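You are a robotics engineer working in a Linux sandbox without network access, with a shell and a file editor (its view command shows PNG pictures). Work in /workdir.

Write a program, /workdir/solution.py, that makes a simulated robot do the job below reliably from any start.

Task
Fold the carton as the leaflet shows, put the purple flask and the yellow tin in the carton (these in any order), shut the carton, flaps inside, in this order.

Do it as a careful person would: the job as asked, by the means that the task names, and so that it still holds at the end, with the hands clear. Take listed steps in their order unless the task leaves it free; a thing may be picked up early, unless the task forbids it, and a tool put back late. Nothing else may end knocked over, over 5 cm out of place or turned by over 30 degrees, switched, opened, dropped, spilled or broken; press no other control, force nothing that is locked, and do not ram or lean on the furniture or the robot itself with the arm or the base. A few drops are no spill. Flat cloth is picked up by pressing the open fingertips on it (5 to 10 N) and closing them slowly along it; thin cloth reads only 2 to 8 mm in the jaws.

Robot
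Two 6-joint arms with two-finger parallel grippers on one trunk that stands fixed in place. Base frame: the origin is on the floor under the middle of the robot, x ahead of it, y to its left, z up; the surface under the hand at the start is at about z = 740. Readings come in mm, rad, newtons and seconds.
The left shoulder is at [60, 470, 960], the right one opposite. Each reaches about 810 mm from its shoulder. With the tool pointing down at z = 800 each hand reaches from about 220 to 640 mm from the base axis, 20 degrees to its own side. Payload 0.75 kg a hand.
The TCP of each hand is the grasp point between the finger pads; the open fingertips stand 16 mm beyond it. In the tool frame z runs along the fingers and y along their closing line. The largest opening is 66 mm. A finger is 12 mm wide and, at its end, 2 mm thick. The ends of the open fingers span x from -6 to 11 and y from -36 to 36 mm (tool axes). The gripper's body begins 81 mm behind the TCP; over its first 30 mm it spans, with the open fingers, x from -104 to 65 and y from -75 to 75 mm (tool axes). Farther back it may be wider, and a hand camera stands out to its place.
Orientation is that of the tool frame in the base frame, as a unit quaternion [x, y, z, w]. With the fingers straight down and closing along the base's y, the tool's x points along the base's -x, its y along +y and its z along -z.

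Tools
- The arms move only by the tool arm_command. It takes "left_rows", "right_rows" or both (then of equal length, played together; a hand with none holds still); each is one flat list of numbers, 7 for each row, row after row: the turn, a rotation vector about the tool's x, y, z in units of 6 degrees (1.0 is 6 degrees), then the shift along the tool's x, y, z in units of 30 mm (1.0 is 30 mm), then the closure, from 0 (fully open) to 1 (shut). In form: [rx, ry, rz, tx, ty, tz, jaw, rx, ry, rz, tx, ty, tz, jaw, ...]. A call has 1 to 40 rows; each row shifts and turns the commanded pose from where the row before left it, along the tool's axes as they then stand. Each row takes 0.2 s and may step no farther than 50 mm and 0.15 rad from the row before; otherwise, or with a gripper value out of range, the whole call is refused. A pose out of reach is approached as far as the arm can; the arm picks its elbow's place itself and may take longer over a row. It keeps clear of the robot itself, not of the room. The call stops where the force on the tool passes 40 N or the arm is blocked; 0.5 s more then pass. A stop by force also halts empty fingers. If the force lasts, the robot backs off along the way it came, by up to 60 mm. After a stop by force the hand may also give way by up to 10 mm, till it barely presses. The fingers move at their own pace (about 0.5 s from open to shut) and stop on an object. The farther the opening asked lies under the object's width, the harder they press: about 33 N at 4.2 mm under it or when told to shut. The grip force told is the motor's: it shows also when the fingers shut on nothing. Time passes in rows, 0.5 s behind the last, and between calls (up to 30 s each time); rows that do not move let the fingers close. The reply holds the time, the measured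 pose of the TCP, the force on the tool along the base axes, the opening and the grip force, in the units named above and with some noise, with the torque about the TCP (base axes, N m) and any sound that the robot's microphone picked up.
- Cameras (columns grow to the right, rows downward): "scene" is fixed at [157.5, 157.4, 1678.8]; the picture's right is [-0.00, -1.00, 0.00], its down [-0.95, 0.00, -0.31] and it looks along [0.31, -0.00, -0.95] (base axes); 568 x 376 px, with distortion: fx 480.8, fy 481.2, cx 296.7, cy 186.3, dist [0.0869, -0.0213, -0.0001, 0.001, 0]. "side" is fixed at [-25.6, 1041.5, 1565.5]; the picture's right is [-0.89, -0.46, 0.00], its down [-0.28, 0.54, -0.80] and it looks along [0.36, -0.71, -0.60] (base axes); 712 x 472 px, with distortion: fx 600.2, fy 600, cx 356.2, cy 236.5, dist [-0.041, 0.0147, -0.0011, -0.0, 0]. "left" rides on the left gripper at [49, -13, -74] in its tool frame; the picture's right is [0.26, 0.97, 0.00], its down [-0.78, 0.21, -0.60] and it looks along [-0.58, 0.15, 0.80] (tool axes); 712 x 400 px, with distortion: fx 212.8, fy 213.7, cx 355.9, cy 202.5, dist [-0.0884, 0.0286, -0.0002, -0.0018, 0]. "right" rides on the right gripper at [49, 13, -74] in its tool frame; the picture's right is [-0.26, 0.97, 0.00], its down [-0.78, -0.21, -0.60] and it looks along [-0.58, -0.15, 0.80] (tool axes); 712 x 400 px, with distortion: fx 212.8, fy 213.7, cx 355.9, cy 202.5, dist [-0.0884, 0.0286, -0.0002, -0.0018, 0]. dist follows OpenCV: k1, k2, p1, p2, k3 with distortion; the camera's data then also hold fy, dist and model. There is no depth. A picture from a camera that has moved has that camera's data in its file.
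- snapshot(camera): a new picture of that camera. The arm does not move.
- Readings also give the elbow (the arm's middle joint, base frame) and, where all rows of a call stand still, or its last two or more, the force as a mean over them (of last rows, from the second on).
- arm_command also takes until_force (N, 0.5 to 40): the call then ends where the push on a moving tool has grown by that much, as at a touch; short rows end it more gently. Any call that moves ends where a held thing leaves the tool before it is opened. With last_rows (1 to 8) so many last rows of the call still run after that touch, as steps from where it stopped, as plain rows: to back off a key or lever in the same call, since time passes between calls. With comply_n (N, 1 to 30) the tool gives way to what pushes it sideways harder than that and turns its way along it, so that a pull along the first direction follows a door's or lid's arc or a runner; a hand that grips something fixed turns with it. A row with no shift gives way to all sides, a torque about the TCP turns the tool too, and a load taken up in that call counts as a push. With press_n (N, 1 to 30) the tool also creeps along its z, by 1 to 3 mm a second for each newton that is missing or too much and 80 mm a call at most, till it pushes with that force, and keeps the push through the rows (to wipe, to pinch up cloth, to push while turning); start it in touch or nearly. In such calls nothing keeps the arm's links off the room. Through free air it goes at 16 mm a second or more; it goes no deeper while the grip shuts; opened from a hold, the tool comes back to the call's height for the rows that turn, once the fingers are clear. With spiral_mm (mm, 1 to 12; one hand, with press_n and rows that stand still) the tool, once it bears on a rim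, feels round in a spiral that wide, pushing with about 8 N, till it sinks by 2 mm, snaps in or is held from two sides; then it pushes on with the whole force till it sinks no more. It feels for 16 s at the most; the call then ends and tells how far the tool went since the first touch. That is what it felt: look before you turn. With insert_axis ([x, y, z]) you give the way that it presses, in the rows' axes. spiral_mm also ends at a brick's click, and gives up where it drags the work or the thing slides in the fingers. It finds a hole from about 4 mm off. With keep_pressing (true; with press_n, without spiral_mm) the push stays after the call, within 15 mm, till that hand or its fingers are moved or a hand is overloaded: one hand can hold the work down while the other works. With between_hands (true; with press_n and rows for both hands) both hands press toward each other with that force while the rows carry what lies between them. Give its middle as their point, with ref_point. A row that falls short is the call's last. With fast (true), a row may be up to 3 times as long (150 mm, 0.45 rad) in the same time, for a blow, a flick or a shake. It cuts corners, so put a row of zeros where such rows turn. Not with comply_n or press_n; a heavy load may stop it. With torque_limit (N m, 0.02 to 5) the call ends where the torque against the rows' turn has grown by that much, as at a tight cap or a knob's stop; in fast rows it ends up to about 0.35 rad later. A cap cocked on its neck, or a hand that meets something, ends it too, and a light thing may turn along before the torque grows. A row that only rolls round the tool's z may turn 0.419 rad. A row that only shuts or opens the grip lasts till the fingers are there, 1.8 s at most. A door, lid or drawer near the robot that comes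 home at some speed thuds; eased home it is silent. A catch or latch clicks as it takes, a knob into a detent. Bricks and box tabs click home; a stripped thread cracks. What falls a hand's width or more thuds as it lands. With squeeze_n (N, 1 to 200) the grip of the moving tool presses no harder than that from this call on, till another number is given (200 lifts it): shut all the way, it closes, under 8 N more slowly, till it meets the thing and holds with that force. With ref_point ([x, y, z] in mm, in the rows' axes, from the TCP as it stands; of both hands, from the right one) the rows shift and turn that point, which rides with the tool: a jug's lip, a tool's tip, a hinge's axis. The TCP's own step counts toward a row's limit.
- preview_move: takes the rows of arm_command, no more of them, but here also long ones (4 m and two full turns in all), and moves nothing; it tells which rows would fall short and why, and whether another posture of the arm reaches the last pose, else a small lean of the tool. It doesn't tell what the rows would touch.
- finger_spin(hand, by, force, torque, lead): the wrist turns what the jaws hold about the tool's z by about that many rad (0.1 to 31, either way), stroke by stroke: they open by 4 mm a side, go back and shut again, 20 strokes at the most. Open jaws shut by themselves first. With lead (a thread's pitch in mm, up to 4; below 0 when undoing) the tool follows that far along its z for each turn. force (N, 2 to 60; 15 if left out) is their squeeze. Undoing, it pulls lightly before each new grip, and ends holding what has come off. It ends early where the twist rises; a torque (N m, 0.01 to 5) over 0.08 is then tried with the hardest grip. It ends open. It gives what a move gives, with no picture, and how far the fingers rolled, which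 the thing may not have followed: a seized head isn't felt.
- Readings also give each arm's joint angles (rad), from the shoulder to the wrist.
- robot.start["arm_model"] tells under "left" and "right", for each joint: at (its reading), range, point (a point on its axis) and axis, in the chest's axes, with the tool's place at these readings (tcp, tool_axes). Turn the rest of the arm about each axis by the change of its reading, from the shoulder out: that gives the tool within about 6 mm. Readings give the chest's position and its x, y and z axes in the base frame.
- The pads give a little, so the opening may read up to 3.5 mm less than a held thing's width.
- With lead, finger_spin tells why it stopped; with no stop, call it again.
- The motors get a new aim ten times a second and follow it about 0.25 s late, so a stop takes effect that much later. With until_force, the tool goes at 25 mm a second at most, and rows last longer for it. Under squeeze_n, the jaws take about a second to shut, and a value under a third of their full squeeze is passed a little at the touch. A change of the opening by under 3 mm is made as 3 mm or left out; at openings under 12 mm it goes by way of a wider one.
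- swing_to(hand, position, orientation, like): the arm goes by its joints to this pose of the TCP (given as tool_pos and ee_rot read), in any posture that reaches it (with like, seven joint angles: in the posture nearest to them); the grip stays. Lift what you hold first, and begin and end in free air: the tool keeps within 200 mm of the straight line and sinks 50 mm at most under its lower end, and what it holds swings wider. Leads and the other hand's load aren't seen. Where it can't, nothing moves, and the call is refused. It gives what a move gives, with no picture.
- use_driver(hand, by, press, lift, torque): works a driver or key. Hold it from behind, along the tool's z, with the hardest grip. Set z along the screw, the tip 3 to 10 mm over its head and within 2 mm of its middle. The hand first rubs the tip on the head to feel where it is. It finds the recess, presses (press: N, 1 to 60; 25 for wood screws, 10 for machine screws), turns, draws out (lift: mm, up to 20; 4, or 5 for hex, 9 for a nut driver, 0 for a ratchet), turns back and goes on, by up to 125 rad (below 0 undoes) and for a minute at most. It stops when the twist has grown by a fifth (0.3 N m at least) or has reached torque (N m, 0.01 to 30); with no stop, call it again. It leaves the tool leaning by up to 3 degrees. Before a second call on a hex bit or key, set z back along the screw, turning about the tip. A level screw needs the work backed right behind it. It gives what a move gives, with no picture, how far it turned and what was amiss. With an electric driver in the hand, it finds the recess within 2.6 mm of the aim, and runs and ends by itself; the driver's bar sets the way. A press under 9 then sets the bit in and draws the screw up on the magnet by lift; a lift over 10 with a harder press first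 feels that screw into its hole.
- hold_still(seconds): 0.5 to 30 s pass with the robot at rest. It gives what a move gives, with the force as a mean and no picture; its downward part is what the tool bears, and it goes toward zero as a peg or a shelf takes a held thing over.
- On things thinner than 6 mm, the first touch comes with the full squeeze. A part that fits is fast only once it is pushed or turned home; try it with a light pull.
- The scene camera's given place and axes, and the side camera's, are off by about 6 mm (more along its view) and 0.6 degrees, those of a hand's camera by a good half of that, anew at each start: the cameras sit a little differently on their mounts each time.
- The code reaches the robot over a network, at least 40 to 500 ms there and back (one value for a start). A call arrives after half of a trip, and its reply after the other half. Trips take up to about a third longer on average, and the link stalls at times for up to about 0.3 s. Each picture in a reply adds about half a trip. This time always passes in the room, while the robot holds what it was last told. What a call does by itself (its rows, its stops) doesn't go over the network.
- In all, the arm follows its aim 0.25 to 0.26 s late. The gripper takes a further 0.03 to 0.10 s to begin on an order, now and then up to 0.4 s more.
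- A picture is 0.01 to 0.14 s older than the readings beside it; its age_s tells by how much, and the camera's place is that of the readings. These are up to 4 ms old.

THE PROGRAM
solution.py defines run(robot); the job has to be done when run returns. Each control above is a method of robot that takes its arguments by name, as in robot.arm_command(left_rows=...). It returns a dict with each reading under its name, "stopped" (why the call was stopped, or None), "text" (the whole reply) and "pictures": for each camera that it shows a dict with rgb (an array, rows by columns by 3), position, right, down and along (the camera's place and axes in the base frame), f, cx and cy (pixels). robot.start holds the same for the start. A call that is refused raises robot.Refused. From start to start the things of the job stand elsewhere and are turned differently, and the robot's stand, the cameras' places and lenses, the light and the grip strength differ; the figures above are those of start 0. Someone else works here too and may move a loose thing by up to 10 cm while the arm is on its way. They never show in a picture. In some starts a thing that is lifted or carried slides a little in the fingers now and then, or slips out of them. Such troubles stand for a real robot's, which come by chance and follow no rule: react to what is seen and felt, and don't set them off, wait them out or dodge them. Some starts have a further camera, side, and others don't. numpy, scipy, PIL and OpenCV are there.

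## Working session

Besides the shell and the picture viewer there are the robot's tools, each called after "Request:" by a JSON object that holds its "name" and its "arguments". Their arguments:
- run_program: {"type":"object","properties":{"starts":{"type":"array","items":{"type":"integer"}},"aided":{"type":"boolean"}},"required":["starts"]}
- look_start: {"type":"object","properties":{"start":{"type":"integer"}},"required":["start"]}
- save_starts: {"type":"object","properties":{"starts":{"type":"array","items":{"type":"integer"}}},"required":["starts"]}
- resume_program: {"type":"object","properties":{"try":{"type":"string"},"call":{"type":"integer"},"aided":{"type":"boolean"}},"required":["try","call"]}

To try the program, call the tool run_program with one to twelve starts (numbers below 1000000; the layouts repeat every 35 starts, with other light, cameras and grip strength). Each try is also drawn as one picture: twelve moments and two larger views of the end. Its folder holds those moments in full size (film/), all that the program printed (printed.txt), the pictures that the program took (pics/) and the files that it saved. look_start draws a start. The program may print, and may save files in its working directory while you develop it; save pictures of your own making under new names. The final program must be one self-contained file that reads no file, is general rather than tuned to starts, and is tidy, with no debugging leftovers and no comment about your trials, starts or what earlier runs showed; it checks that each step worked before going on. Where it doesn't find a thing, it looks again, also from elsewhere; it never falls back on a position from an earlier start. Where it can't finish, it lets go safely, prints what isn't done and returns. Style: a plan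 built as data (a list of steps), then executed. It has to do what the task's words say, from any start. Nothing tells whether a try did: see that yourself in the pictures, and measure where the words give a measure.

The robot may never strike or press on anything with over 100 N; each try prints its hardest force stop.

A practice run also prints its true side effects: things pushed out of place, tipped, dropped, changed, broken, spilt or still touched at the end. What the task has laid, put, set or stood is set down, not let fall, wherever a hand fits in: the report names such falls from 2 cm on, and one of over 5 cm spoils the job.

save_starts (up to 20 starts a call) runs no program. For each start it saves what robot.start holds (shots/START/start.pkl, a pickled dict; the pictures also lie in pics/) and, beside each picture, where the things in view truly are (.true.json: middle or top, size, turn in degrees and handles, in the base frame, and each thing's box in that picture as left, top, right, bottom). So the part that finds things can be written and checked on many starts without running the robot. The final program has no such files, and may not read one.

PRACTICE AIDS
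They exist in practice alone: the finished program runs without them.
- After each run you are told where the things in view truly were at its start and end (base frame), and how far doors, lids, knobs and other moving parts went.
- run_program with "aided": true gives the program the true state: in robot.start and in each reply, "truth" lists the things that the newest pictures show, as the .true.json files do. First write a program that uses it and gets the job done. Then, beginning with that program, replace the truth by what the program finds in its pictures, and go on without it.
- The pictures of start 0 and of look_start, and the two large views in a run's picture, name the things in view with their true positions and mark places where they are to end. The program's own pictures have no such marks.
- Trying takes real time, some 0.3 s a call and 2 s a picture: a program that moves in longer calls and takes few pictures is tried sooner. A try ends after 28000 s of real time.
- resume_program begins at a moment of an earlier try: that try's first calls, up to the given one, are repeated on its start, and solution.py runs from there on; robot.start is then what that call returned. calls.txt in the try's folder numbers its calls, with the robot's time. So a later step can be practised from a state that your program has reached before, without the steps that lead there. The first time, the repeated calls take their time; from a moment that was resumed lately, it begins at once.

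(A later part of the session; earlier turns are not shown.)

View /workdir/tmp/s.png

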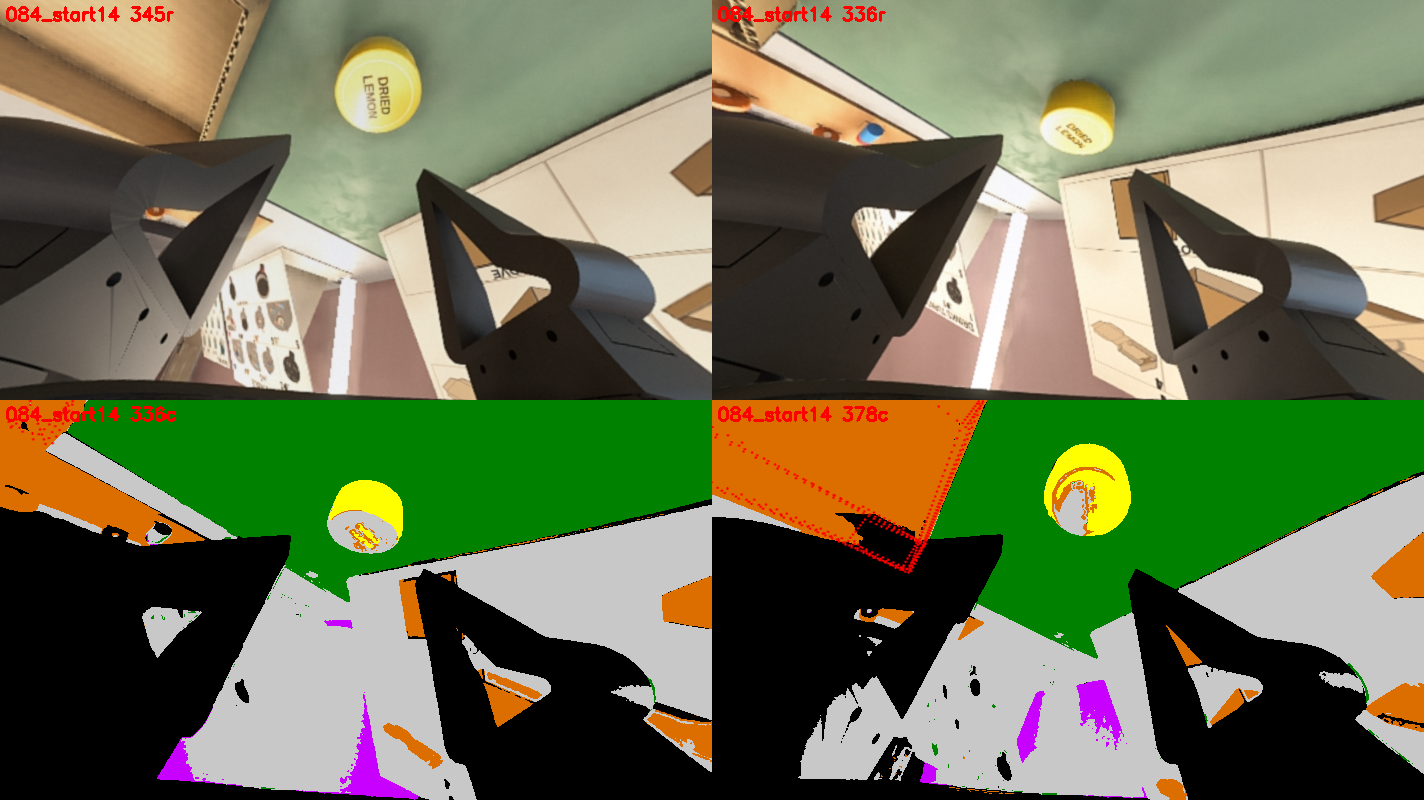

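```bash
cd /workdir; wc -l src/*; cat src/1_base.py src/2_things.py
```

```text
   84 src/1_base.py
   93 src/2_things.py
  220 src/3_vision.py
  235 src/4_arm.py
  139 src/5_eyes.py
  231 src/6_hands.py
  515 src/7_job.py
   63 src/8_plan.py
 1580 total
"""Folds a mailer carton, puts the purple flask and the yellow tin in it and shuts it.

Lengths are in mm, forces in N and angles in degrees, but for the joints' (rad). In the carton's own frame the
origin lies under the middle of its floor, Y points to the lid and X across, away from the robot.
"""
import copy
import math
import re
from collections import namedtuple

import cv2
import numpy as np
from scipy.optimize import least_squares
from scipy.spatial.transform import Rotation as Rot

X, Y, Z = np.eye(3)
TABLE = 740.0


class Trouble(Exception):
    """A step did not go as it should."""


def expect(condition, complaint):
    if not condition:
        raise Trouble(complaint)


# ---------------------------------------------------------------- geometry

def sin(angle):
    return np.sin(np.radians(angle))


def cos(angle):
    return np.cos(np.radians(angle))


def unit(v):
    return np.asarray(v, float) / np.linalg.norm(v)


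def spun(vector):
    return cv2.Rodrigues(np.asarray(vector, float))[0]


def rot(axis, angle):
    return spun(unit(axis) * math.radians(angle))


def rotvec(R):
    return Rot.from_matrix(R).as_rotvec()


def squared_up(R):
    u, _, vt = np.linalg.svd(R)
    return u @ vt


def wrapped(angle):
    return (angle + 180) % 360 - 180


class Frame:
    """A place and heading on the table; called with points of its own, it gives them in the base frame."""

    def __init__(self, x, y, yaw=0.0):
        self.x, self.y, self.yaw = x, y, wrapped(yaw)
        self.origin, self.R = np.array([x, y, TABLE]), rot(Z, yaw)

    def __call__(self, *P):
        return self.origin + np.array(P[0] if len(P) == 1 else P, float) @ self.R.T

    def local(self, P):
        return (P - self.origin) @ self.R

    def moved(self, dx, dy, dyaw=0.0):
        return Frame(self.x + dx, self.y + dy, self.yaw + dyaw)

    def toward(self, other, share):
        return self.moved(*share * np.array([other.x - self.x, other.y - self.y, wrapped(other.yaw - self.yaw)]))

    def off(self, other):
        return math.hypot(other.x - self.x, other.y - self.y), abs(wrapped(other.yaw - self.yaw))


# ---------------------------------------------------------------- the things' shapes

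THICK = 2.8
HALF = THICK / 2

# An upright prism, hinged on its parent at a crease through point, from which it extends along way.
Part = namedtuple('Part', 'outline parent point way low high', defaults=(None, None, None, 0.0, THICK))


def mirrored(*half):
    return list(half) + [(-x, y) for x, y in reversed(half)]


def blank():
    parts = {
        'base': Part(mirrored((81.5, -74), (81.5, 74))),
        'front': Part(mirrored((81.5, -112), (81.5, -74)), 'base', -74 * Y, -Y),
        'top': Part(mirrored((79, -119), (79, -112)), 'front', -112 * Y, -Y),
        'inner': Part(mirrored((28, -154), (29, -157.5), (61, -157.5), (62, -154), (76, -154), (78.5, -119)),
                      'top', -119 * Y, -Y),
        'back': Part(mirrored((81.5, 74), (81.5, 112)), 'base', 74 * Y, Y),
        'lid': Part(mirrored((77, 112), (77, 250)), 'back', 112 * Y, Y),
        'flap': Part(mirrored((73, 250), (61, 280)), 'lid', 250 * Y, Y),
    }
    for s, where in ((1, 'far'), (-1, 'near')):
        def flipped(*points):
            return [(s * x, y) for x, y in points]
        side = where + ' side'
        parts[side] = Part(flipped((81.5, -71), (119.5, -71), (119.5, 71), (81.5, 71)), 'base', 81.5 * s * X, s * X)
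        parts[where + ' front ear'] = Part(
            flipped((84.5, -118.5), (107.5, -118.5), (118, -99), (118, -71), (84.5, -71)), side, -71 * Y, -Y)
        parts[where + ' back ear'] = Part(
            flipped((84.5, 117), (107.5, 117), (118, 98), (118, 71), (84.5, 71)), side, 71 * Y, Y)
        parts[where + ' wing'] = Part(
            flipped((77, 119), (85, 122.5), (92, 129), (99, 139), (106.5, 153), (106.5, 231), (77, 244)),
            'lid', 77 * s * X, s * X)
    return parts


FLASK = {'body': Part(mirrored((18, -31), (21, -28), (21, 27), (17, 31)), high=26),
         'cap': Part(mirrored((9, 31), (9, 56)), low=6, high=20)}
TIN = {'body': Part([(26.5 * cos(a), 26.5 * sin(a)) for a in range(0, 360, 15)], high=26)}


class Thing:
    """Hinged prisms with a place on the table, their outlines kept as close-set points."""

    def __init__(self, name, parts):
        self.name, self.parts = name, parts
        self.frame, self.angles = None, dict.fromkeys(parts, 0.0)
        rows = []
        for k, part in enumerate(parts.values()):
            corners = np.array(part.outline, float)
            for a, b in zip(corners, np.roll(corners, -1, 0)):
                n = max(1, round(np.linalg.norm(b - a) / 4))
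                rows += [(k, i > 0 or n == 1, *a + (b - a) * i / n, *unit(b - a), part.low, part.high) for i in range(n)]
        rows = np.array(rows)
        self.owner, self.plain = rows[:, 0].astype(int), rows[:, 1] > 0
        self.flat = np.array([rows[:, [2, 3, 6]], rows[:, [2, 3, 7]], np.c_[rows[:, 2:4] + rows[:, 4:6], rows[:, 6]]])

    def borne_by(self, *names):
        """Tells for each point whether it moves with one of these hinges."""
        names = set(names)
        for name, part in self.parts.items():
            if part.parent in names:
                names.add(name)
        return np.array([name in names for name in self.parts])[self.owner]

    def shape(self, angles=None):
        """The points of the lower faces, of the upper faces and a step along the outline, in the thing's frame."""
        angles, placed = {**self.angles, **(angles or {})}, {}
        for name, part in self.parts.items():
            R, t = placed.get(part.parent, (np.eye(3), np.zeros(3)))
            if part.parent:
                T = spun(math.radians(angles[name]) * np.array([part.way[1], -part.way[0], 0]))
                pivot = part.point + HALF * Z
                R, t = R @ T, t + R @ (pivot - T @ pivot)
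            placed[name] = R, t
        R, t = (np.array(v)[self.owner] for v in zip(*placed.values()))
        return np.einsum('nij,knj->kni', R, self.flat) + t

    def draw(self, uv, size, chosen=None):
        """The mask of the parts whose lower and upper outlines lie at these pixels."""
        mask = np.zeros(size, np.uint8)
        for k, part in enumerate(self.parts.values()):
            own = self.owner == k
            if chosen is None or chosen[own][0]:
                for s in np.linspace(0, 1, 2 + int((part.high - part.low) / 6)):
                    outline = np.clip(uv[0, own] * (1 - s) + uv[1, own] * s, -3000, 3000)
                    cv2.fillPoly(mask, [np.round(outline * 8).astype(np.int32)], 1, shift=3)
        return mask
```

```bash
cd /workdir; cat src/3_vision.py
```

```text
# ---------------------------------------------------------------- pictures

class Map:
    """A grid over the table; rows run along the base's x, columns along its y."""

    def __init__(self, x, y, pitch):
        self.corner, self.pitch = np.array([x[0], y[0]]), pitch
        self.x, self.y = np.meshgrid(np.arange(*x, pitch), np.arange(*y, pitch), indexing='ij')
        self.size = self.x.shape

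    def points(self, height=0.0):
        return np.stack([self.x, self.y, np.full(self.size, TABLE + height)], -1)

    def cells(self, P):
        return ((P[..., :2] - self.corner) / self.pitch)[..., ::-1]

    def cover(self, areas, frame):
        """The cells within any of these rectangles of a frame."""
        x, y, _ = np.moveaxis(frame.local(self.points()), 2, 0)
        return np.any([(x0 <= x) & (x <= x1) & (y0 <= y) & (y <= y1) for x0, x1, y0, y1 in areas], 0)

    def clearance(self, taken):
        """How far each cell is from the taken ones; below zero within them."""
        outside, inside = (cv2.distanceTransform(mask.astype(np.uint8), cv2.DIST_L2, 5) for mask in (~taken, taken))
        return (outside - inside) * self.pitch


def sample(image, uv):
    uv = np.asarray(uv, np.float32)
    shape, uv = uv.shape[:-1], uv.reshape(-1, uv.shape[-2], 2)
    values = cv2.remap(image.astype(np.float32, copy=False), uv[..., 0], uv[..., 1], cv2.INTER_LINEAR)
    return values.reshape(shape + image.shape[2:])


def grown(mask, cells):
    return cv2.dilate(mask.astype(np.uint8), cv2.getStructuringElement(cv2.MORPH_ELLIPSE, (2 * cells + 1,) * 2))


class View:
    """A picture with its camera (R's rows: right, down, along) and its colours, judged against the table's."""

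    def __init__(self, picture, pose=None, fingers=()):
        self.p, self.R = pose or self.given(picture)
        self.focus = np.array([picture['f'], picture.get('fy', picture['f'])])
        self.middle = np.array([picture['cx'], picture['cy']])
        self.dist = np.array(picture.get('dist', np.zeros(5)), float)
        self.rgb = cv2.GaussianBlur(np.asarray(picture['rgb'], np.float32), (0, 0), .7) + 3
        self.size = self.rgb.shape[:2]
        logs = np.log(self.rgb)
        tones = np.dstack([logs[..., 0] - logs[..., 1], logs[..., 2] - logs[..., 1], logs[..., 1]])
        red, blue, light = np.moveaxis(tones - self.table_tone(tones), 2, 0)
        hidden = np.zeros(self.size, np.uint8)
        for finger in fingers:
            cv2.fillConvexPoly(hidden, cv2.convexHull(self.project(finger).astype(np.int32)), 1)
        light = self.light = np.where((grown(hidden, 12) > 0) & (light < -.35), -9, light)
        self.table = (red < .12) & (blue > -.3) & (blue < .3 + .2 * light) & (light > -1.2) & (self.rgb[..., 0] < 238)
        self.card = ((red > .16) | (self.rgb[..., 0] > 248)) & (blue < -.03) & (blue > -.3 - red) & (light > -1.2)
        self.yellow = ~self.table & (blue < -.03 - red) & ((red < .45) | (blue < -1)) & (light > -1.2)
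        self.purple = (red + blue > .42) & (blue > .03) & (blue < red + .05) & (abs(light + 3) < 2.8)
        self.pale = ~self.table & ~self.card & (light > -.3)

    @staticmethod
    def given(picture):
        axes = np.array([picture['right'], picture['down'], picture['along']], float)
        return np.array(picture['position'], float), squared_up(axes)

    def table_tone(self, tones):
        """The table and the card make two peaks in redness, a known way apart."""
        seen = sample(tones, self.project(Map((230, 570), (-130, 340), 4).points())).reshape(-1, 3)
        seen = seen[seen[:, 2] > 4.3]
        trial = np.arange(-.3, .04, .01)
        near = [np.exp(-((seen[:, :1] - trial - lead) / .04) ** 2).sum(0) for lead in (0, .32)]
        best = trial[np.argmax(np.sqrt(near[0]) + .6 * np.sqrt(near[1]))]
        table = seen[abs(seen[:, 0] - best) < .05]
        return np.median(table, 0) if len(table) > 30 else np.array([best if len(seen) > 30 else -.15, -.16, 5])

    def project(self, P, twist=None):
        p, R = (self.p, self.R) if twist is None else self.twisted(twist)
        c = (P - p) @ R.T
        xy = c[..., :2] / np.maximum(c[..., 2:], np.linalg.norm(c[..., :2], axis=-1, keepdims=True) / 3 + 1e-6)
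        x, y = xy[..., 0], xy[..., 1]
        k1, k2, p1, p2, k3 = self.dist
        r2 = x * x + y * y
        s = np.minimum(r2, 4.5)
        gain = 1 + s * (k1 + s * (k2 + s * k3))
        return self.middle + self.focus * np.stack([x * gain + 2 * p1 * x * y + p2 * (r2 + 2 * x * x),
                                                    y * gain + 2 * p2 * x * y + p1 * (r2 + 2 * y * y)], -1)

    def twisted(self, twist):
        return self.p + twist[:3], self.R @ spun(twist[3:]).T

    def placed(self, p, R):
        view = copy.copy(self)
        view.p, view.R = p, R
        return view

    def matter(self, thing):
        """How much each pixel speaks for being part of the thing, from -1 to 1."""
        if thing.name == 'carton':
            return self.card.astype(np.float32) - self.table
        if thing.name == 'yellow tin':
            votes = np.select([self.yellow, self.table | self.purple, self.card, self.pale], [1, -1, -.6, .6], -.2)
        else:
            votes = np.select([self.purple, self.table, self.yellow, self.card, self.pale], [1, -1, 0, -.6, .7], .1)
        return votes.astype(np.float32)


def search(view, thing, guess, span, turns):
    """The frame within span of the guess whose silhouette best covers the thing's colours, and how well (to 1)."""
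    shape = thing.shape()[:2]
    radius = np.linalg.norm(shape[..., :2], axis=-1).max() + 20
    pitch, level = max(1.5, radius / 80), shape[..., 2].mean()
    wide = Map((guess.x - radius - span, guess.x + radius + span), (guess.y - radius - span, guess.y + radius + span), pitch)
    own = Map((guess.x - radius, guess.x + radius), (guess.y - radius, guess.y + radius), pitch)
    matter = sample(view.matter(thing), view.project(wide.points(level)))
    found = []
    for turn in turns:
        rays = guess.moved(0, 0, turn)(shape) - view.p
        mask = thing.draw(own.cells(view.p + rays * (TABLE + level - view.p[2]) / np.minimum(rays[..., 2:], -5)), own.size)
        rim = grown(mask, 7) - grown(mask, 1)
        stencil = (.6 * mask / max(mask.sum(), 1) - .4 * rim / max(rim.sum(), 1)).astype(np.float32)
        _, score, _, (column, row) = cv2.minMaxLoc(cv2.matchTemplate(matter, stencil, cv2.TM_CCORR))
        found.append((score, guess.moved(row * pitch - span, column * pitch - span, turn)))
    score, frame = max(found, key=lambda pair: pair[0])
    return frame, score


Fit = namedtuple('Fit', 'frame angles twist shift covariance agreed denied')


def fit(view, thing, frame, camera_doubt, frame_doubt, angle_doubts={}, ignored=(), steps=(2, 1, 1, .5)):
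    """Draws the thing's silhouette onto its border with the table, by moving camera, thing and hinges.

    Each may move as far as its doubt: a matrix that makes the camera's twist, the others' standard deviations.
    """
    hinges, angles, n = list(angle_doubts), thing.angles, 6
    used = thing.plain & ~thing.borne_by(*ignored)
    matter = view.matter(thing)
    inside = matter > 0 if thing.name == 'carton' else ~view.table
    layers = np.dstack([inside, view.table, view.rgb]).astype(np.float32)

    def state(x):
        bent = {h: angles[h] + angle_doubts[h] * v for h, v in zip(hinges, x[n + 3:])}
        return frame.moved(*x[n:n + 3] * frame_doubt), {**angles, **bent}, camera_doubt @ x[:n]

    def pixels(x):
        place, bent, twist = state(x)
        return view.project(place(thing.shape(bent)), twist)

    x = np.zeros(n + 3 + len(hinges))
    for step in steps:
        uv = pixels(x)
        face, index, normal = silhouette(view, thing, uv, used)
        if len(index) < 8:
            return Fit(frame, angles, np.zeros(6), np.zeros(6), np.eye(6), 0, 0)
        at = uv[face, index]
        miss, found = border(layers, at, normal, step)
        slopes = np.array([((pixels(x + .01 * d)[face, index] - at) * normal).sum(1) / .01 for d in np.eye(len(x))]).T
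        change, noise = np.zeros(len(x)), max(1.5 * step, .7)
        for scale in (6, 3, 1.5, 1, 1):
            weight = found / (1 + ((slopes @ change - miss) / noise / scale) ** 2) / (2 * noise) ** 2
            information = slopes.T * weight @ slopes + np.eye(len(x))
            change = np.linalg.solve(information, slopes.T @ (weight * miss) - x)
        x += change
    agreed = found & (abs(slopes @ change - miss) < 1.5)
    within, beyond = (sample(np.dstack([matter, view.light]), at + d * normal) for d in (-5, 5))
    denied = (within[:, 0] < -.5) | (beyond[:, 0] > .5) & (abs(within[:, 1] - beyond[:, 1]) < .15)
    denied = len(np.unique(at[denied & ~agreed] // 5, axis=0))
    return Fit(*state(x), x[:6], np.linalg.inv(information)[:6, :6], agreed.sum(), denied)


def silhouette(view, thing, uv, used):
    """The outline points that border on the background: their face, their number and the way out of the thing."""
    along = uv[2] - uv[0]
    across = along[:, ::-1] * [1, -1] / (np.linalg.norm(along, axis=1, keepdims=True) + 1e-9)
    index, normal = np.tile(np.arange(len(across)), 2), np.r_[across, -across]
    face = (((uv[1] - uv[0])[index] * normal).sum(1) > 0).astype(int)
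    at, mask = uv[face, index], thing.draw(uv, view.size)
    keep = used[index] & (at > 3).all(1) & (at < np.array(view.size[::-1]) - 4).all(1)
    keep &= sample(mask, at + 2.5 * normal) + sample(mask, at + 5 * normal) < .1
    return face[keep], index[keep], normal[keep]


def border(layers, at, normal, step, count=11):
    """How far along each normal the thing's colour gives way to the table's, and whether it does."""
    lag = max(1, round(2 / step))
    k = np.arange(-count - lag - 1, count + lag + 2)
    profile = sample(layers, at[:, None] + normal[:, None] * (k * step)[:, None])
    inside, table, rgb = profile[..., 0], profile[..., 1], profile[..., 2:]

    def shifted(values, by):
        return values[:, lag + 1 + by:lag + 2 + by + 2 * count]
    gate = (shifted(inside, -lag) + shifted(inside, -lag - 1) > 1.2) & (shifted(table, lag) + shifted(table, lag + 1) > 1.2)
    rise = np.linalg.norm(shifted(rgb, 1) - shifted(rgb, -1), axis=2)
    turning = .3 + np.maximum(shifted(table, lag // 2 + 1) - shifted(table, -(lag // 2) - 1), 0)
    score = gate * rise * turning * np.exp(-.5 * np.linspace(-1, 1, 2 * count + 1) ** 2)
    best, rows = np.clip(score.argmax(1), 1, 2 * count - 1), np.arange(len(at))
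    a, b, c = (rise[rows, best + d] for d in (-1, 0, 1))
    fine = np.clip(.5 * (a - c) / np.minimum(a - 2 * b + c, -1e-6), -1, 1)
    return (best - count + fine) * step, score[rows, best] > 0


def best_angle(view, thing, name, angles):
    """That angle of a hinge at which the parts on it best cover the card's colour and follow the picture's edges."""
    moving, matter = thing.borne_by(name), view.matter(thing)
    own = thing.plain & (thing.owner == list(thing.parts).index(name))
    others = thing.draw(view.project(thing.frame(thing.shape()[:2])), view.size, ~moving)
    light = np.where(view.light > -9, view.light, np.nan).astype(np.float32)
    scores = []
    for angle in angles:
        uv = view.project(thing.frame(thing.shape({name: angle})))
        covered = (thing.draw(uv, view.size, moving) > others) * matter
        along = uv[2, own] - uv[0, own]
        length = np.linalg.norm(along, axis=1, keepdims=True) + 1e-9
        across = along[:, ::-1] * [1, -1] / length
        rise = [np.nan_to_num(abs(sample(light, at + 1.2 * across) - sample(light, at - 1.2 * across))) for at in uv[:2, own]]
        scores.append(covered.sum() / length.mean() ** 2 / 16 + np.tanh(np.array(rise) / .08).sum() / 2)
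    return float(angles[np.argmax(scores)])
```

```bash
cd /workdir; cat src/4_arm.py src/5_eyes.py
```

```text
# ---------------------------------------------------------------- the arms

HANDS = ('left', 'right')
JOINTS = [0, 1, 3, 4, 5, 6]
OPENING = 66.0
TIP = np.array([2.5, 0, 16])
FINGER = np.array([(x, y, z) for z, xs, ys in ((16, (-3, 8), (0, 2)), (-50, (-15, 22), (-3, 38)), (-75, (-25, 22), (-5, 45)))
                   for x in xs for y in ys], float)

# Per joint: stiffness (N m/rad), sag under the arm's weight (rad/N m), the friction's dead band (rad, and rad/N m),
# the give that the readings miss (rad/N m) and the load's share in turning the friction round.
STIFF = np.array([150, 265, 240, 55, 90, 15.])
SAG = np.array([0, 2.4, 1.5, 5, 2, 0]) / 1000
BAND = np.array([3, 8, 4, 3, 4.6, 3.8]) / 1000
BAND_LOAD = np.array([0, 1.2, 1, 0, 0, 0]) / 1000
FLEX = np.radians([0, -.025, .06, .1, .05, 0])
GIVE = np.array([1, 1, 1.5, 2, 2, 2]) / 1000


def attitude(toward, tilt, camera):
    """The tool leans by tilt from straight down, its fingers toward one way, its camera on another side."""
    z = unit(toward) * sin(tilt) - Z * cos(tilt)
    x = unit(camera - z * np.dot(camera, z))
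    return np.column_stack([x, np.cross(z, x), z])


def fingertip(R, way, gap=OPENING):
    """The inner edge of the end of that finger which lies toward way, in the tool's frame."""
    return TIP + np.sign(R[:, 1] @ way) * gap / 2 * Y


class Chain:
    """An arm's kinematics."""

    def __init__(self, model, chest):
        self.at = np.array(model['at'])[JOINTS]
        self.range = np.array(model['range'])[JOINTS]
        self.point = np.array(model['point'])[JOINTS] + chest
        self.axis = np.array([unit(model['axis'][j]) for j in JOINTS])
        self.tcp = np.array(model['tcp']) + chest
        self.R = squared_up(np.array(model['tool_axes']).T)

    def forward(self, q):
        """The tool's place and axes, its Jacobian and a point of each joint."""
        R, t, points, axes = np.eye(3), np.zeros(3), np.empty((6, 3)), np.empty((6, 3))
        for j in range(6):
            points[j], axes[j] = R @ self.point[j] + t, R @ self.axis[j]
            R = R @ spun(self.axis[j] * (q[j] - self.at[j]))
            t = points[j] - R @ self.point[j]
        p = R @ self.tcp + t
        return p, R @ self.R, np.vstack([np.cross(axes, p - points).T, axes.T]), points

    def inverse(self, p, R, q):
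        scale = np.array([1, 1, 1, 200, 200, 200.])
        for _ in range(60):
            p1, R1, J, _ = self.forward(q)
            miss = np.r_[p - p1, cv2.Rodrigues(R @ R1.T)[0].ravel()] * scale
            if np.linalg.norm(miss) < .02:
                break
            J = J * scale[:, None]
            step = np.linalg.solve(J.T @ J + 20 * np.eye(6), J.T @ miss)
            q = np.clip(q + step / max(1, np.abs(step).max() / .3), *self.range.T)
        return q, np.linalg.norm(miss)

    def weight(self, q):
        """The torques (N m) that the arm's own weight puts on its joints."""
        _, R, J, points = self.forward(q)
        shoulder, elbow, wrist = points[[1, 2, 4]]
        places = np.array([shoulder, shoulder + .74 * (elbow - shoulder), elbow + .35 * (wrist - elbow),
                           elbow + .84 * (wrist - elbow), wrist + R[:, 2] * 47, wrist + R[:, 2] * 95 - R[:, 0] * 12])
        masses = np.array([0, .8, .79, .32, .41, .75])[:, None]
        moment = np.cumsum((masses * places)[::-1], 0)[::-1] - np.cumsum(masses[::-1], 0)[::-1] * points
        return -9.81e-3 * (J[3] * moment[:, 1] - J[4] * moment[:, 0])


class Arm:
    """Turns wishes for a point of the tool (place, force) into rows, allowing for sag, friction and give."""

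    def __init__(self, name, start):
        self.name, self.side = name, 1 if name == 'left' else -1
        self.chain = Chain(start['arm_model'][name], np.array(start['chest position']))
        self.calibrated, self.offset, self.way, self.wrench, self.load = np.zeros((5, 6))
        self.tip, self.gap, self.clench, self.rows = TIP, OPENING, OPENING, []
        (p, R), (eye, axes) = self.read(start), View.given(start['pictures'][name])
        self.given_mount = self.mount = R.T @ (eye - p), axes @ R
        self.aim, self.sent = self.q, (p, R, 0)

    def read(self, reply):
        p, R = np.array(reply[self.name + '_tool_pos']), Rot.from_quat(reply[self.name + '_ee_rot']).as_matrix()
        self.q = self.chain.inverse(p, R, np.array(reply[self.name + '_joint angles'])[JOINTS])[0]
        self.opening = reply[self.name + '_opening']
        return p, R

    def pose(self, q):
        return self.chain.forward(q + self.offset + FLEX * self.chain.weight(q))[:3]

    def wish(self):
        p, R, _ = self.pose(self.aim)
        return p + R @ self.tip

    def stretch(self, P, R):
        """How far from its shoulder, seen from above, the wrist is when the fingertips are at P."""
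        return np.linalg.norm((P - 216 * R[:, 2] - self.chain.point[1])[..., :2], axis=-1)

    def solve(self, p, R, q):
        q, miss = self.chain.inverse(p, R, q + self.offset)
        q = q - self.offset
        return q - FLEX * self.chain.weight(q), miss

    def posture(self, p, R):
        way = p - 200 * R[:, 2] - self.chain.point[1]
        waist = -self.side * math.atan2(way[1], way[0])
        found = [self.solve(p, R, np.array([waist, .5, 1.5, a, .9, b])) for a in (-.8, .8) for b in (-1.5, 1.5)]
        return min([q for q, miss in found if miss < 1 and q[4] > 0], key=lambda q: abs(q[3]) + .3 * abs(q[5]), default=None)

    def jaw(self):
        return np.clip(1 - min(self.gap, self.clench) / OPENING, 0, 1)

    def row(self, q, gap, wrench):
        _, R, J, _ = self.chain.forward(q)
        g = self.chain.weight(q)
        load = J.T @ np.r_[wrench[:3] / 1000, wrench[3:] + np.cross(R @ self.tip, wrench[:3]) / 1000]
        self.way = np.clip(self.way + (q - self.aim + GIVE * (load - self.load)) / .0007, -1, 1)
        self.aim, self.gap, self.wrench, self.load = q, gap, wrench, load
        p1, R1 = self.chain.forward(q - SAG * g + (BAND + BAND_LOAD * np.abs(g)) * self.way + load / STIFF)[:2]
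        p0, R0, _ = self.rows[-1] if self.rows else self.sent
        spin = rotvec(R0.T @ R1)
        n = int(max(np.linalg.norm(spin) / .145, np.linalg.norm(p1 - p0) / 48)) + 1
        self.rows += [(p0 + (p1 - p0) * s, R0 @ spun(spin * s), self.jaw()) for s in np.arange(1, n + 1) / n]

    def to(self, P=None, R=None, tip=None, gap=None, force=None, twist=0.0, step=20, rows=1):
        """Queues a straight move of the tool's point tip to P, the force on the work changing evenly."""
        p0, R0, _ = self.pose(self.aim)
        tip0, gap0, wrench0 = self.tip, self.gap, self.wrench
        gap = gap0 if gap is None else gap
        if tip is None:
            tip = tip0 * [1, (gap + 1e-6) / (gap0 + 1e-6), 1]
        else:
            tip0 = np.array(tip, float) * [1, (gap0 + 1e-6) / (gap + 1e-6), 1]
        P0 = p0 + R0 @ tip0
        P, R = P0 if P is None else P, R0 if R is None else R
        wrench = wrench0 if force is None else np.r_[force, 0, 0, twist]
        spin = rotvec(R0.T @ R)
        n = math.ceil(max(rows, np.linalg.norm(P - P0) / step, np.linalg.norm(spin) / .08,
                          np.linalg.norm(wrench - wrench0) / 4) - 1e-6)
        for s in np.arange(1, n + 1) / n:
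            Rk, self.tip = R0 @ spun(spin * s), tip0 + (tip - tip0) * s
            q, miss = self.solve(P0 + (P - P0) * s - Rk @ self.tip, Rk, self.aim)
            expect(miss < 1, f'the {self.name} hand cannot reach {P.round()}')
            self.row(q, gap0 + (gap - gap0) * s, wrench0 + (wrench - wrench0) * s)

    def swing(self, P, R, tip=TIP, gap=OPENING):
        """Queues a move through free air along which the joints turn evenly."""
        self.tip = np.array(tip, float)
        q0, q1 = self.aim, self.posture(P - R @ self.tip, R)
        expect(q1 is not None, f'the {self.name} hand cannot reach {P.round()}')
        n = math.ceil(max(1, np.abs((q1 - q0) / [.07, .07, .08, .12, .12, .12]).max()))
        for s in np.arange(1, n + 1) / n:
            self.row(q0 + (q1 - q0) * s, gap, np.zeros(6))

    def wait(self, rows):
        self.rows += [(*(self.rows[-1] if self.rows else self.sent)[:2], self.jaw())] * rows

    def encode(self, rows):
        flat = []
        for p, R, jaw in rows:
            p0, R0, _ = self.sent
            flat += [*np.degrees(rotvec(R0.T @ R)) / 6, *R0.T @ (p - p0) / 30, jaw]
            self.sent = p, R, jaw
        return [float(v) for v in flat]


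class Rig:
    """Both arms and the link to the robot."""

    def __init__(self, robot):
        self.robot, self.clicks = robot, 0
        self.arms = [Arm(name, robot.start) for name in HANDS]

    def listen(self, reply):
        self.clicks += len(re.findall(r'\bclick\b', reply['text']))
        return reply

    def read(self, reply):
        self.listen(reply)
        for arm in self.arms:
            arm.read(reply)

    def command(self, arm, p, R):
        """Makes this the pose that the arm's next rows count from."""
        arm.sent = p, R, arm.jaw()
        self.read(self.robot.swing_to(hand=arm.name, position=p.tolist(), orientation=Rot.from_matrix(R).as_quat().tolist(),
                                      like=np.insert(arm.q, 2, 0).tolist()))

    def anchor(self):
        """Drops what is queued and starts afresh from where the hands are."""
        for arm in self.arms:
            arm.aim, arm.rows = arm.q, []
            arm.way, arm.wrench, arm.load = np.zeros((3, 6))
            self.command(arm, *arm.chain.forward(arm.q - SAG * arm.chain.weight(arm.q))[:2])

    def align(self):
        n = max(len(arm.rows) for arm in self.arms)
        for arm in self.arms:
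            arm.wait(n - len(arm.rows))
        return n

    def play(self, carrying=False, **options):
        """Sends the queued rows. Card that gives way in the jaws stops a call; the rest is then sent again."""
        moving = [arm for arm in self.arms if arm.rows]
        n, first, rows = self.align(), 0, {}
        for arm in self.arms:
            rows[arm], arm.rows = arm.rows, []
        while first < n:
            reply = self.robot.arm_command(
                **{arm.name + '_rows': arm.encode(rows[arm][first:first + 40]) for arm in moving}, **options)
            self.read(reply)
            if 'left the tool' in (reply['stopped'] or '') and not carrying:
                first += max(int(re.search(r'row (\d+)', reply['text'])[1]) - 1, 1)
                for arm in self.arms:
                    self.command(arm, *rows[arm][first - 1][:2])
            else:
                expect(not reply['stopped'], f"a move was cut short: {reply['stopped']}")
                expect('out of reach' not in reply['text'], 'a move went out of reach')
                first += 40

    def pause(self, seconds):
        self.play()
        self.read(self.robot.hold_still(seconds=seconds))

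    def picture(self, camera):
        self.play()
        return self.listen(self.robot.snapshot(camera=camera))['pictures'][camera]


# ---------------------------------------------------------------- keeping track of things

SLACK = np.radians([.2, .2, .25, .35, .3, .7])
CORNER = np.array([7.3, OPENING / 2, 16])

# One picture of the flat blank: the joints, and the camera's pose in the carton's frame with its covariance.
Sighting = namedtuple('Sighting', 'arm q view p R covariance')


def eye_jacobian(arm, q):
    _, R, J = arm.pose(q)
    return np.vstack([J[:3] + np.cross(J[3:].T, R @ arm.mount[0]).T, J[3:]])


def finger_corners(arm, views):
    """Where a corner of each open fingertip lies in this hand's pictures."""
    background, lens = np.max([view.rgb[..., 1] for view in views], 0), views[0].placed(*arm.given_mount)
    found = []
    for mirror in ([1, 1, 1], [1, -1, 1]):
        corner, *edges = lens.project((CORNER + [[0, 0, 0], [-5, 0, 0], [1, 1.5, -5]]) * mirror)
        uv = corner + np.dstack(np.meshgrid(*[np.arange(-32, 32, .25)] * 2))
        patch = sample(background, uv)
        _, labels, stats, _ = cv2.connectedComponentsWithStats((patch < np.percentile(patch, [2, 70]).mean()).astype(np.uint8))
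        finger = uv[labels == 1 + stats[1:, cv2.CC_STAT_AREA].argmax()]
        found.append(finger[(finger @ sum(unit(corner - edge) for edge in edges)).argmax()])
    return np.array(found)


def calibrate(arms, sightings, guess):
    """Finds the joints' offsets, the cameras' mounts and the blank's place that best explain the sightings."""
    doubt = np.r_[np.tile(np.r_[np.radians([1.2, .8, .8, 2.5, 1.2, 2.5]), [3.5] * 3, [.006] * 3], 2), 15, 15, 1.5]
    views = {arm: [s.view for s in sightings if s.arm is arm] for arm in arms}
    corners = {arm: finger_corners(arm, views[arm]) for arm in arms}
    bent, weights = [s.q + FLEX * s.arm.chain.weight(s.q) for s in sightings], []
    for s in sightings:
        J = eye_jacobian(s.arm, s.q) * SLACK * .6
        weights.append(np.linalg.inv(np.linalg.cholesky(.3 * s.covariance + J @ J.T + np.diag([.2] * 3 + [.001] * 3) ** 2)))

    def adopt(z):
        x = z * doubt
        for arm, own in zip(arms, x[:24].reshape(2, 12)):
            arm.calibrated = arm.offset = own[:6]
            arm.mount = arm.given_mount[0] + own[6:9], spun(own[9:]) @ arm.given_mount[1]
        return guess.moved(*x[24:])

    def misses(z):
        frame, parts = adopt(z), [z]
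        for s, q, weight in zip(sightings, bent, weights):
            p, R = s.arm.chain.forward(q + s.arm.offset)[:2]
            turn = cv2.Rodrigues(R @ s.arm.mount[1].T @ s.R @ frame.R.T)[0].ravel()
            parts.append(weight @ np.r_[p + R @ s.arm.mount[0] - frame(s.p), turn])
        for arm in arms:
            seen = views[arm][0].placed(*arm.mount).project(CORNER * [[1, 1, 1], [1, -1, 1]])
            parts.append((seen - corners[arm]).ravel() / .6)
        return np.concatenate(parts)

    best = least_squares(misses, np.zeros(len(doubt)), loss='soft_l1', f_scale=2)
    expect(np.median(abs(best.fun)) < 1.5, 'the pictures of the blank do not agree')
    return adopt(best.x)


class Eyes:
    """Knows where the carton and the things for it are, how far its creases are bent and where the table is free."""

    def __init__(self, rig):
        self.rig, self.twist, self.confirmed = rig, np.zeros(6), False
        self.carton, self.tin, self.flask = Thing('carton', blank()), Thing('yellow tin', TIN), Thing('purple flask', FLASK)
        self.room = Map((150, 750), (-500, 560), 4)
        self.free = np.zeros(self.room.size, bool)

    def fixed_view(self, camera='scene'):
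        view = View(self.rig.picture(camera))
        return view.placed(*view.twisted(self.twist)) if camera == 'scene' else view

    def hand_view(self, arm):
        picture = self.rig.picture(arm.name)
        eye, axes = View.given(picture)
        R = axes.T @ arm.given_mount[1]
        arm.q, arm.offset = arm.chain.inverse(eye - R @ arm.given_mount[0], R, arm.q)[0], arm.calibrated
        p, R, _ = arm.pose(arm.q)
        fingers = [p + ((FINGER + arm.opening / 2 * Y) * [1, s, 1]) @ R.T for s in (1, -1)]
        return View(picture, (p + R @ arm.mount[0], arm.mount[1] @ R.T), fingers)

    def spot(self, view, thing, guess=Frame(450, 0), span=300):
        """Looks for a thing within span of the guess and tells whether it is there."""
        turns, fine = ([0], [0]) if thing is self.tin else (range(0, 360, 6), range(-5, 6))
        if thing is self.carton and thing.frame:
            turns = thing.frame.yaw - guess.yaw + np.arange(-72, 73, 6)
        frame, score = search(view, thing, search(view, thing, guess, span, turns)[0], 8, fine)
        if score > .5:
            thing.frame = frame
            if thing is self.carton:
                self.follow(view, np.zeros((6, 6)), steps=(1, 1, .5, .5))
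        return score > .5

    def sight(self, arm):
        """Takes the camera's pose from a picture of the flat blank, if that shows it well."""
        view, doubt = self.hand_view(arm), np.diag([15] * 3 + [.07] * 3)
        frame = search(view, self.carton, self.carton.frame, 40, range(-8, 9, 2))[0]
        found = fit(view, self.carton, frame, doubt, np.zeros(3), steps=(6, 6, 4, 3, 2, 1, 1, .5, .5))
        if found.agreed > 50 and found.denied < .1 * found.agreed:
            p, R = view.twisted(found.twist)
            return Sighting(arm, arm.q, view, frame.local(p), R @ frame.R, doubt @ found.covariance @ doubt)

    def follow(self, view, camera_doubt, unsure=(), steps=(4, 3, 2, 1, 1, .5)):
        """Brings the carton's place up to date from a view; gives the fit, or None if the view does not show it."""
        bent = {name: 3 for name, angle in self.carton.angles.items() if angle and name not in unsure}
        found = fit(view, self.carton, self.carton.frame, camera_doubt, np.array([4, 4, 1.5]), bent, unsure, steps)
        if found.agreed > 15 and found.denied < .3 * found.agreed and found.frame.off(self.carton.frame)[0] < 12:
            self.carton.frame = found.frame
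            return found

    def look(self, arm, *unsure):
        """Finds the carton with a hand's camera, and so also where that hand is; gives the view.

        A view that shows too little of it is passed over only where other cameras have confirmed its place.
        """
        view = self.hand_view(arm)
        found = self.follow(view, eye_jacobian(arm, arm.q) * SLACK, unsure)
        if not found:
            expect(self.confirmed, f'the {arm.name} camera does not show the carton')
            return view
        arm.offset = arm.calibrated + found.shift * SLACK
        return view.placed(*view.twisted(found.twist))

    def measure(self, view, name, low=0, high=135):
        """Finds how far a crease is bent."""
        self.carton.angles[name] = best_angle(view, self.carton, name, np.arange(low, high + 1, 1.5))
        return self.carton.angles[name]

    def chart(self, view):
        """Adds the bare table that this view shows to the free room, with what the job's own things cover."""
        bare = view.table.copy()
        for thing in (self.carton, self.tin, self.flask):
            bare |= grown(thing.draw(view.project(thing.frame(thing.shape()[:2])), view.size), 5) > 0
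        seen = sample(bare, view.project(self.room.points())) > .5
        self.free |= grown(1 - grown(seen, 1), 1) == 0
```

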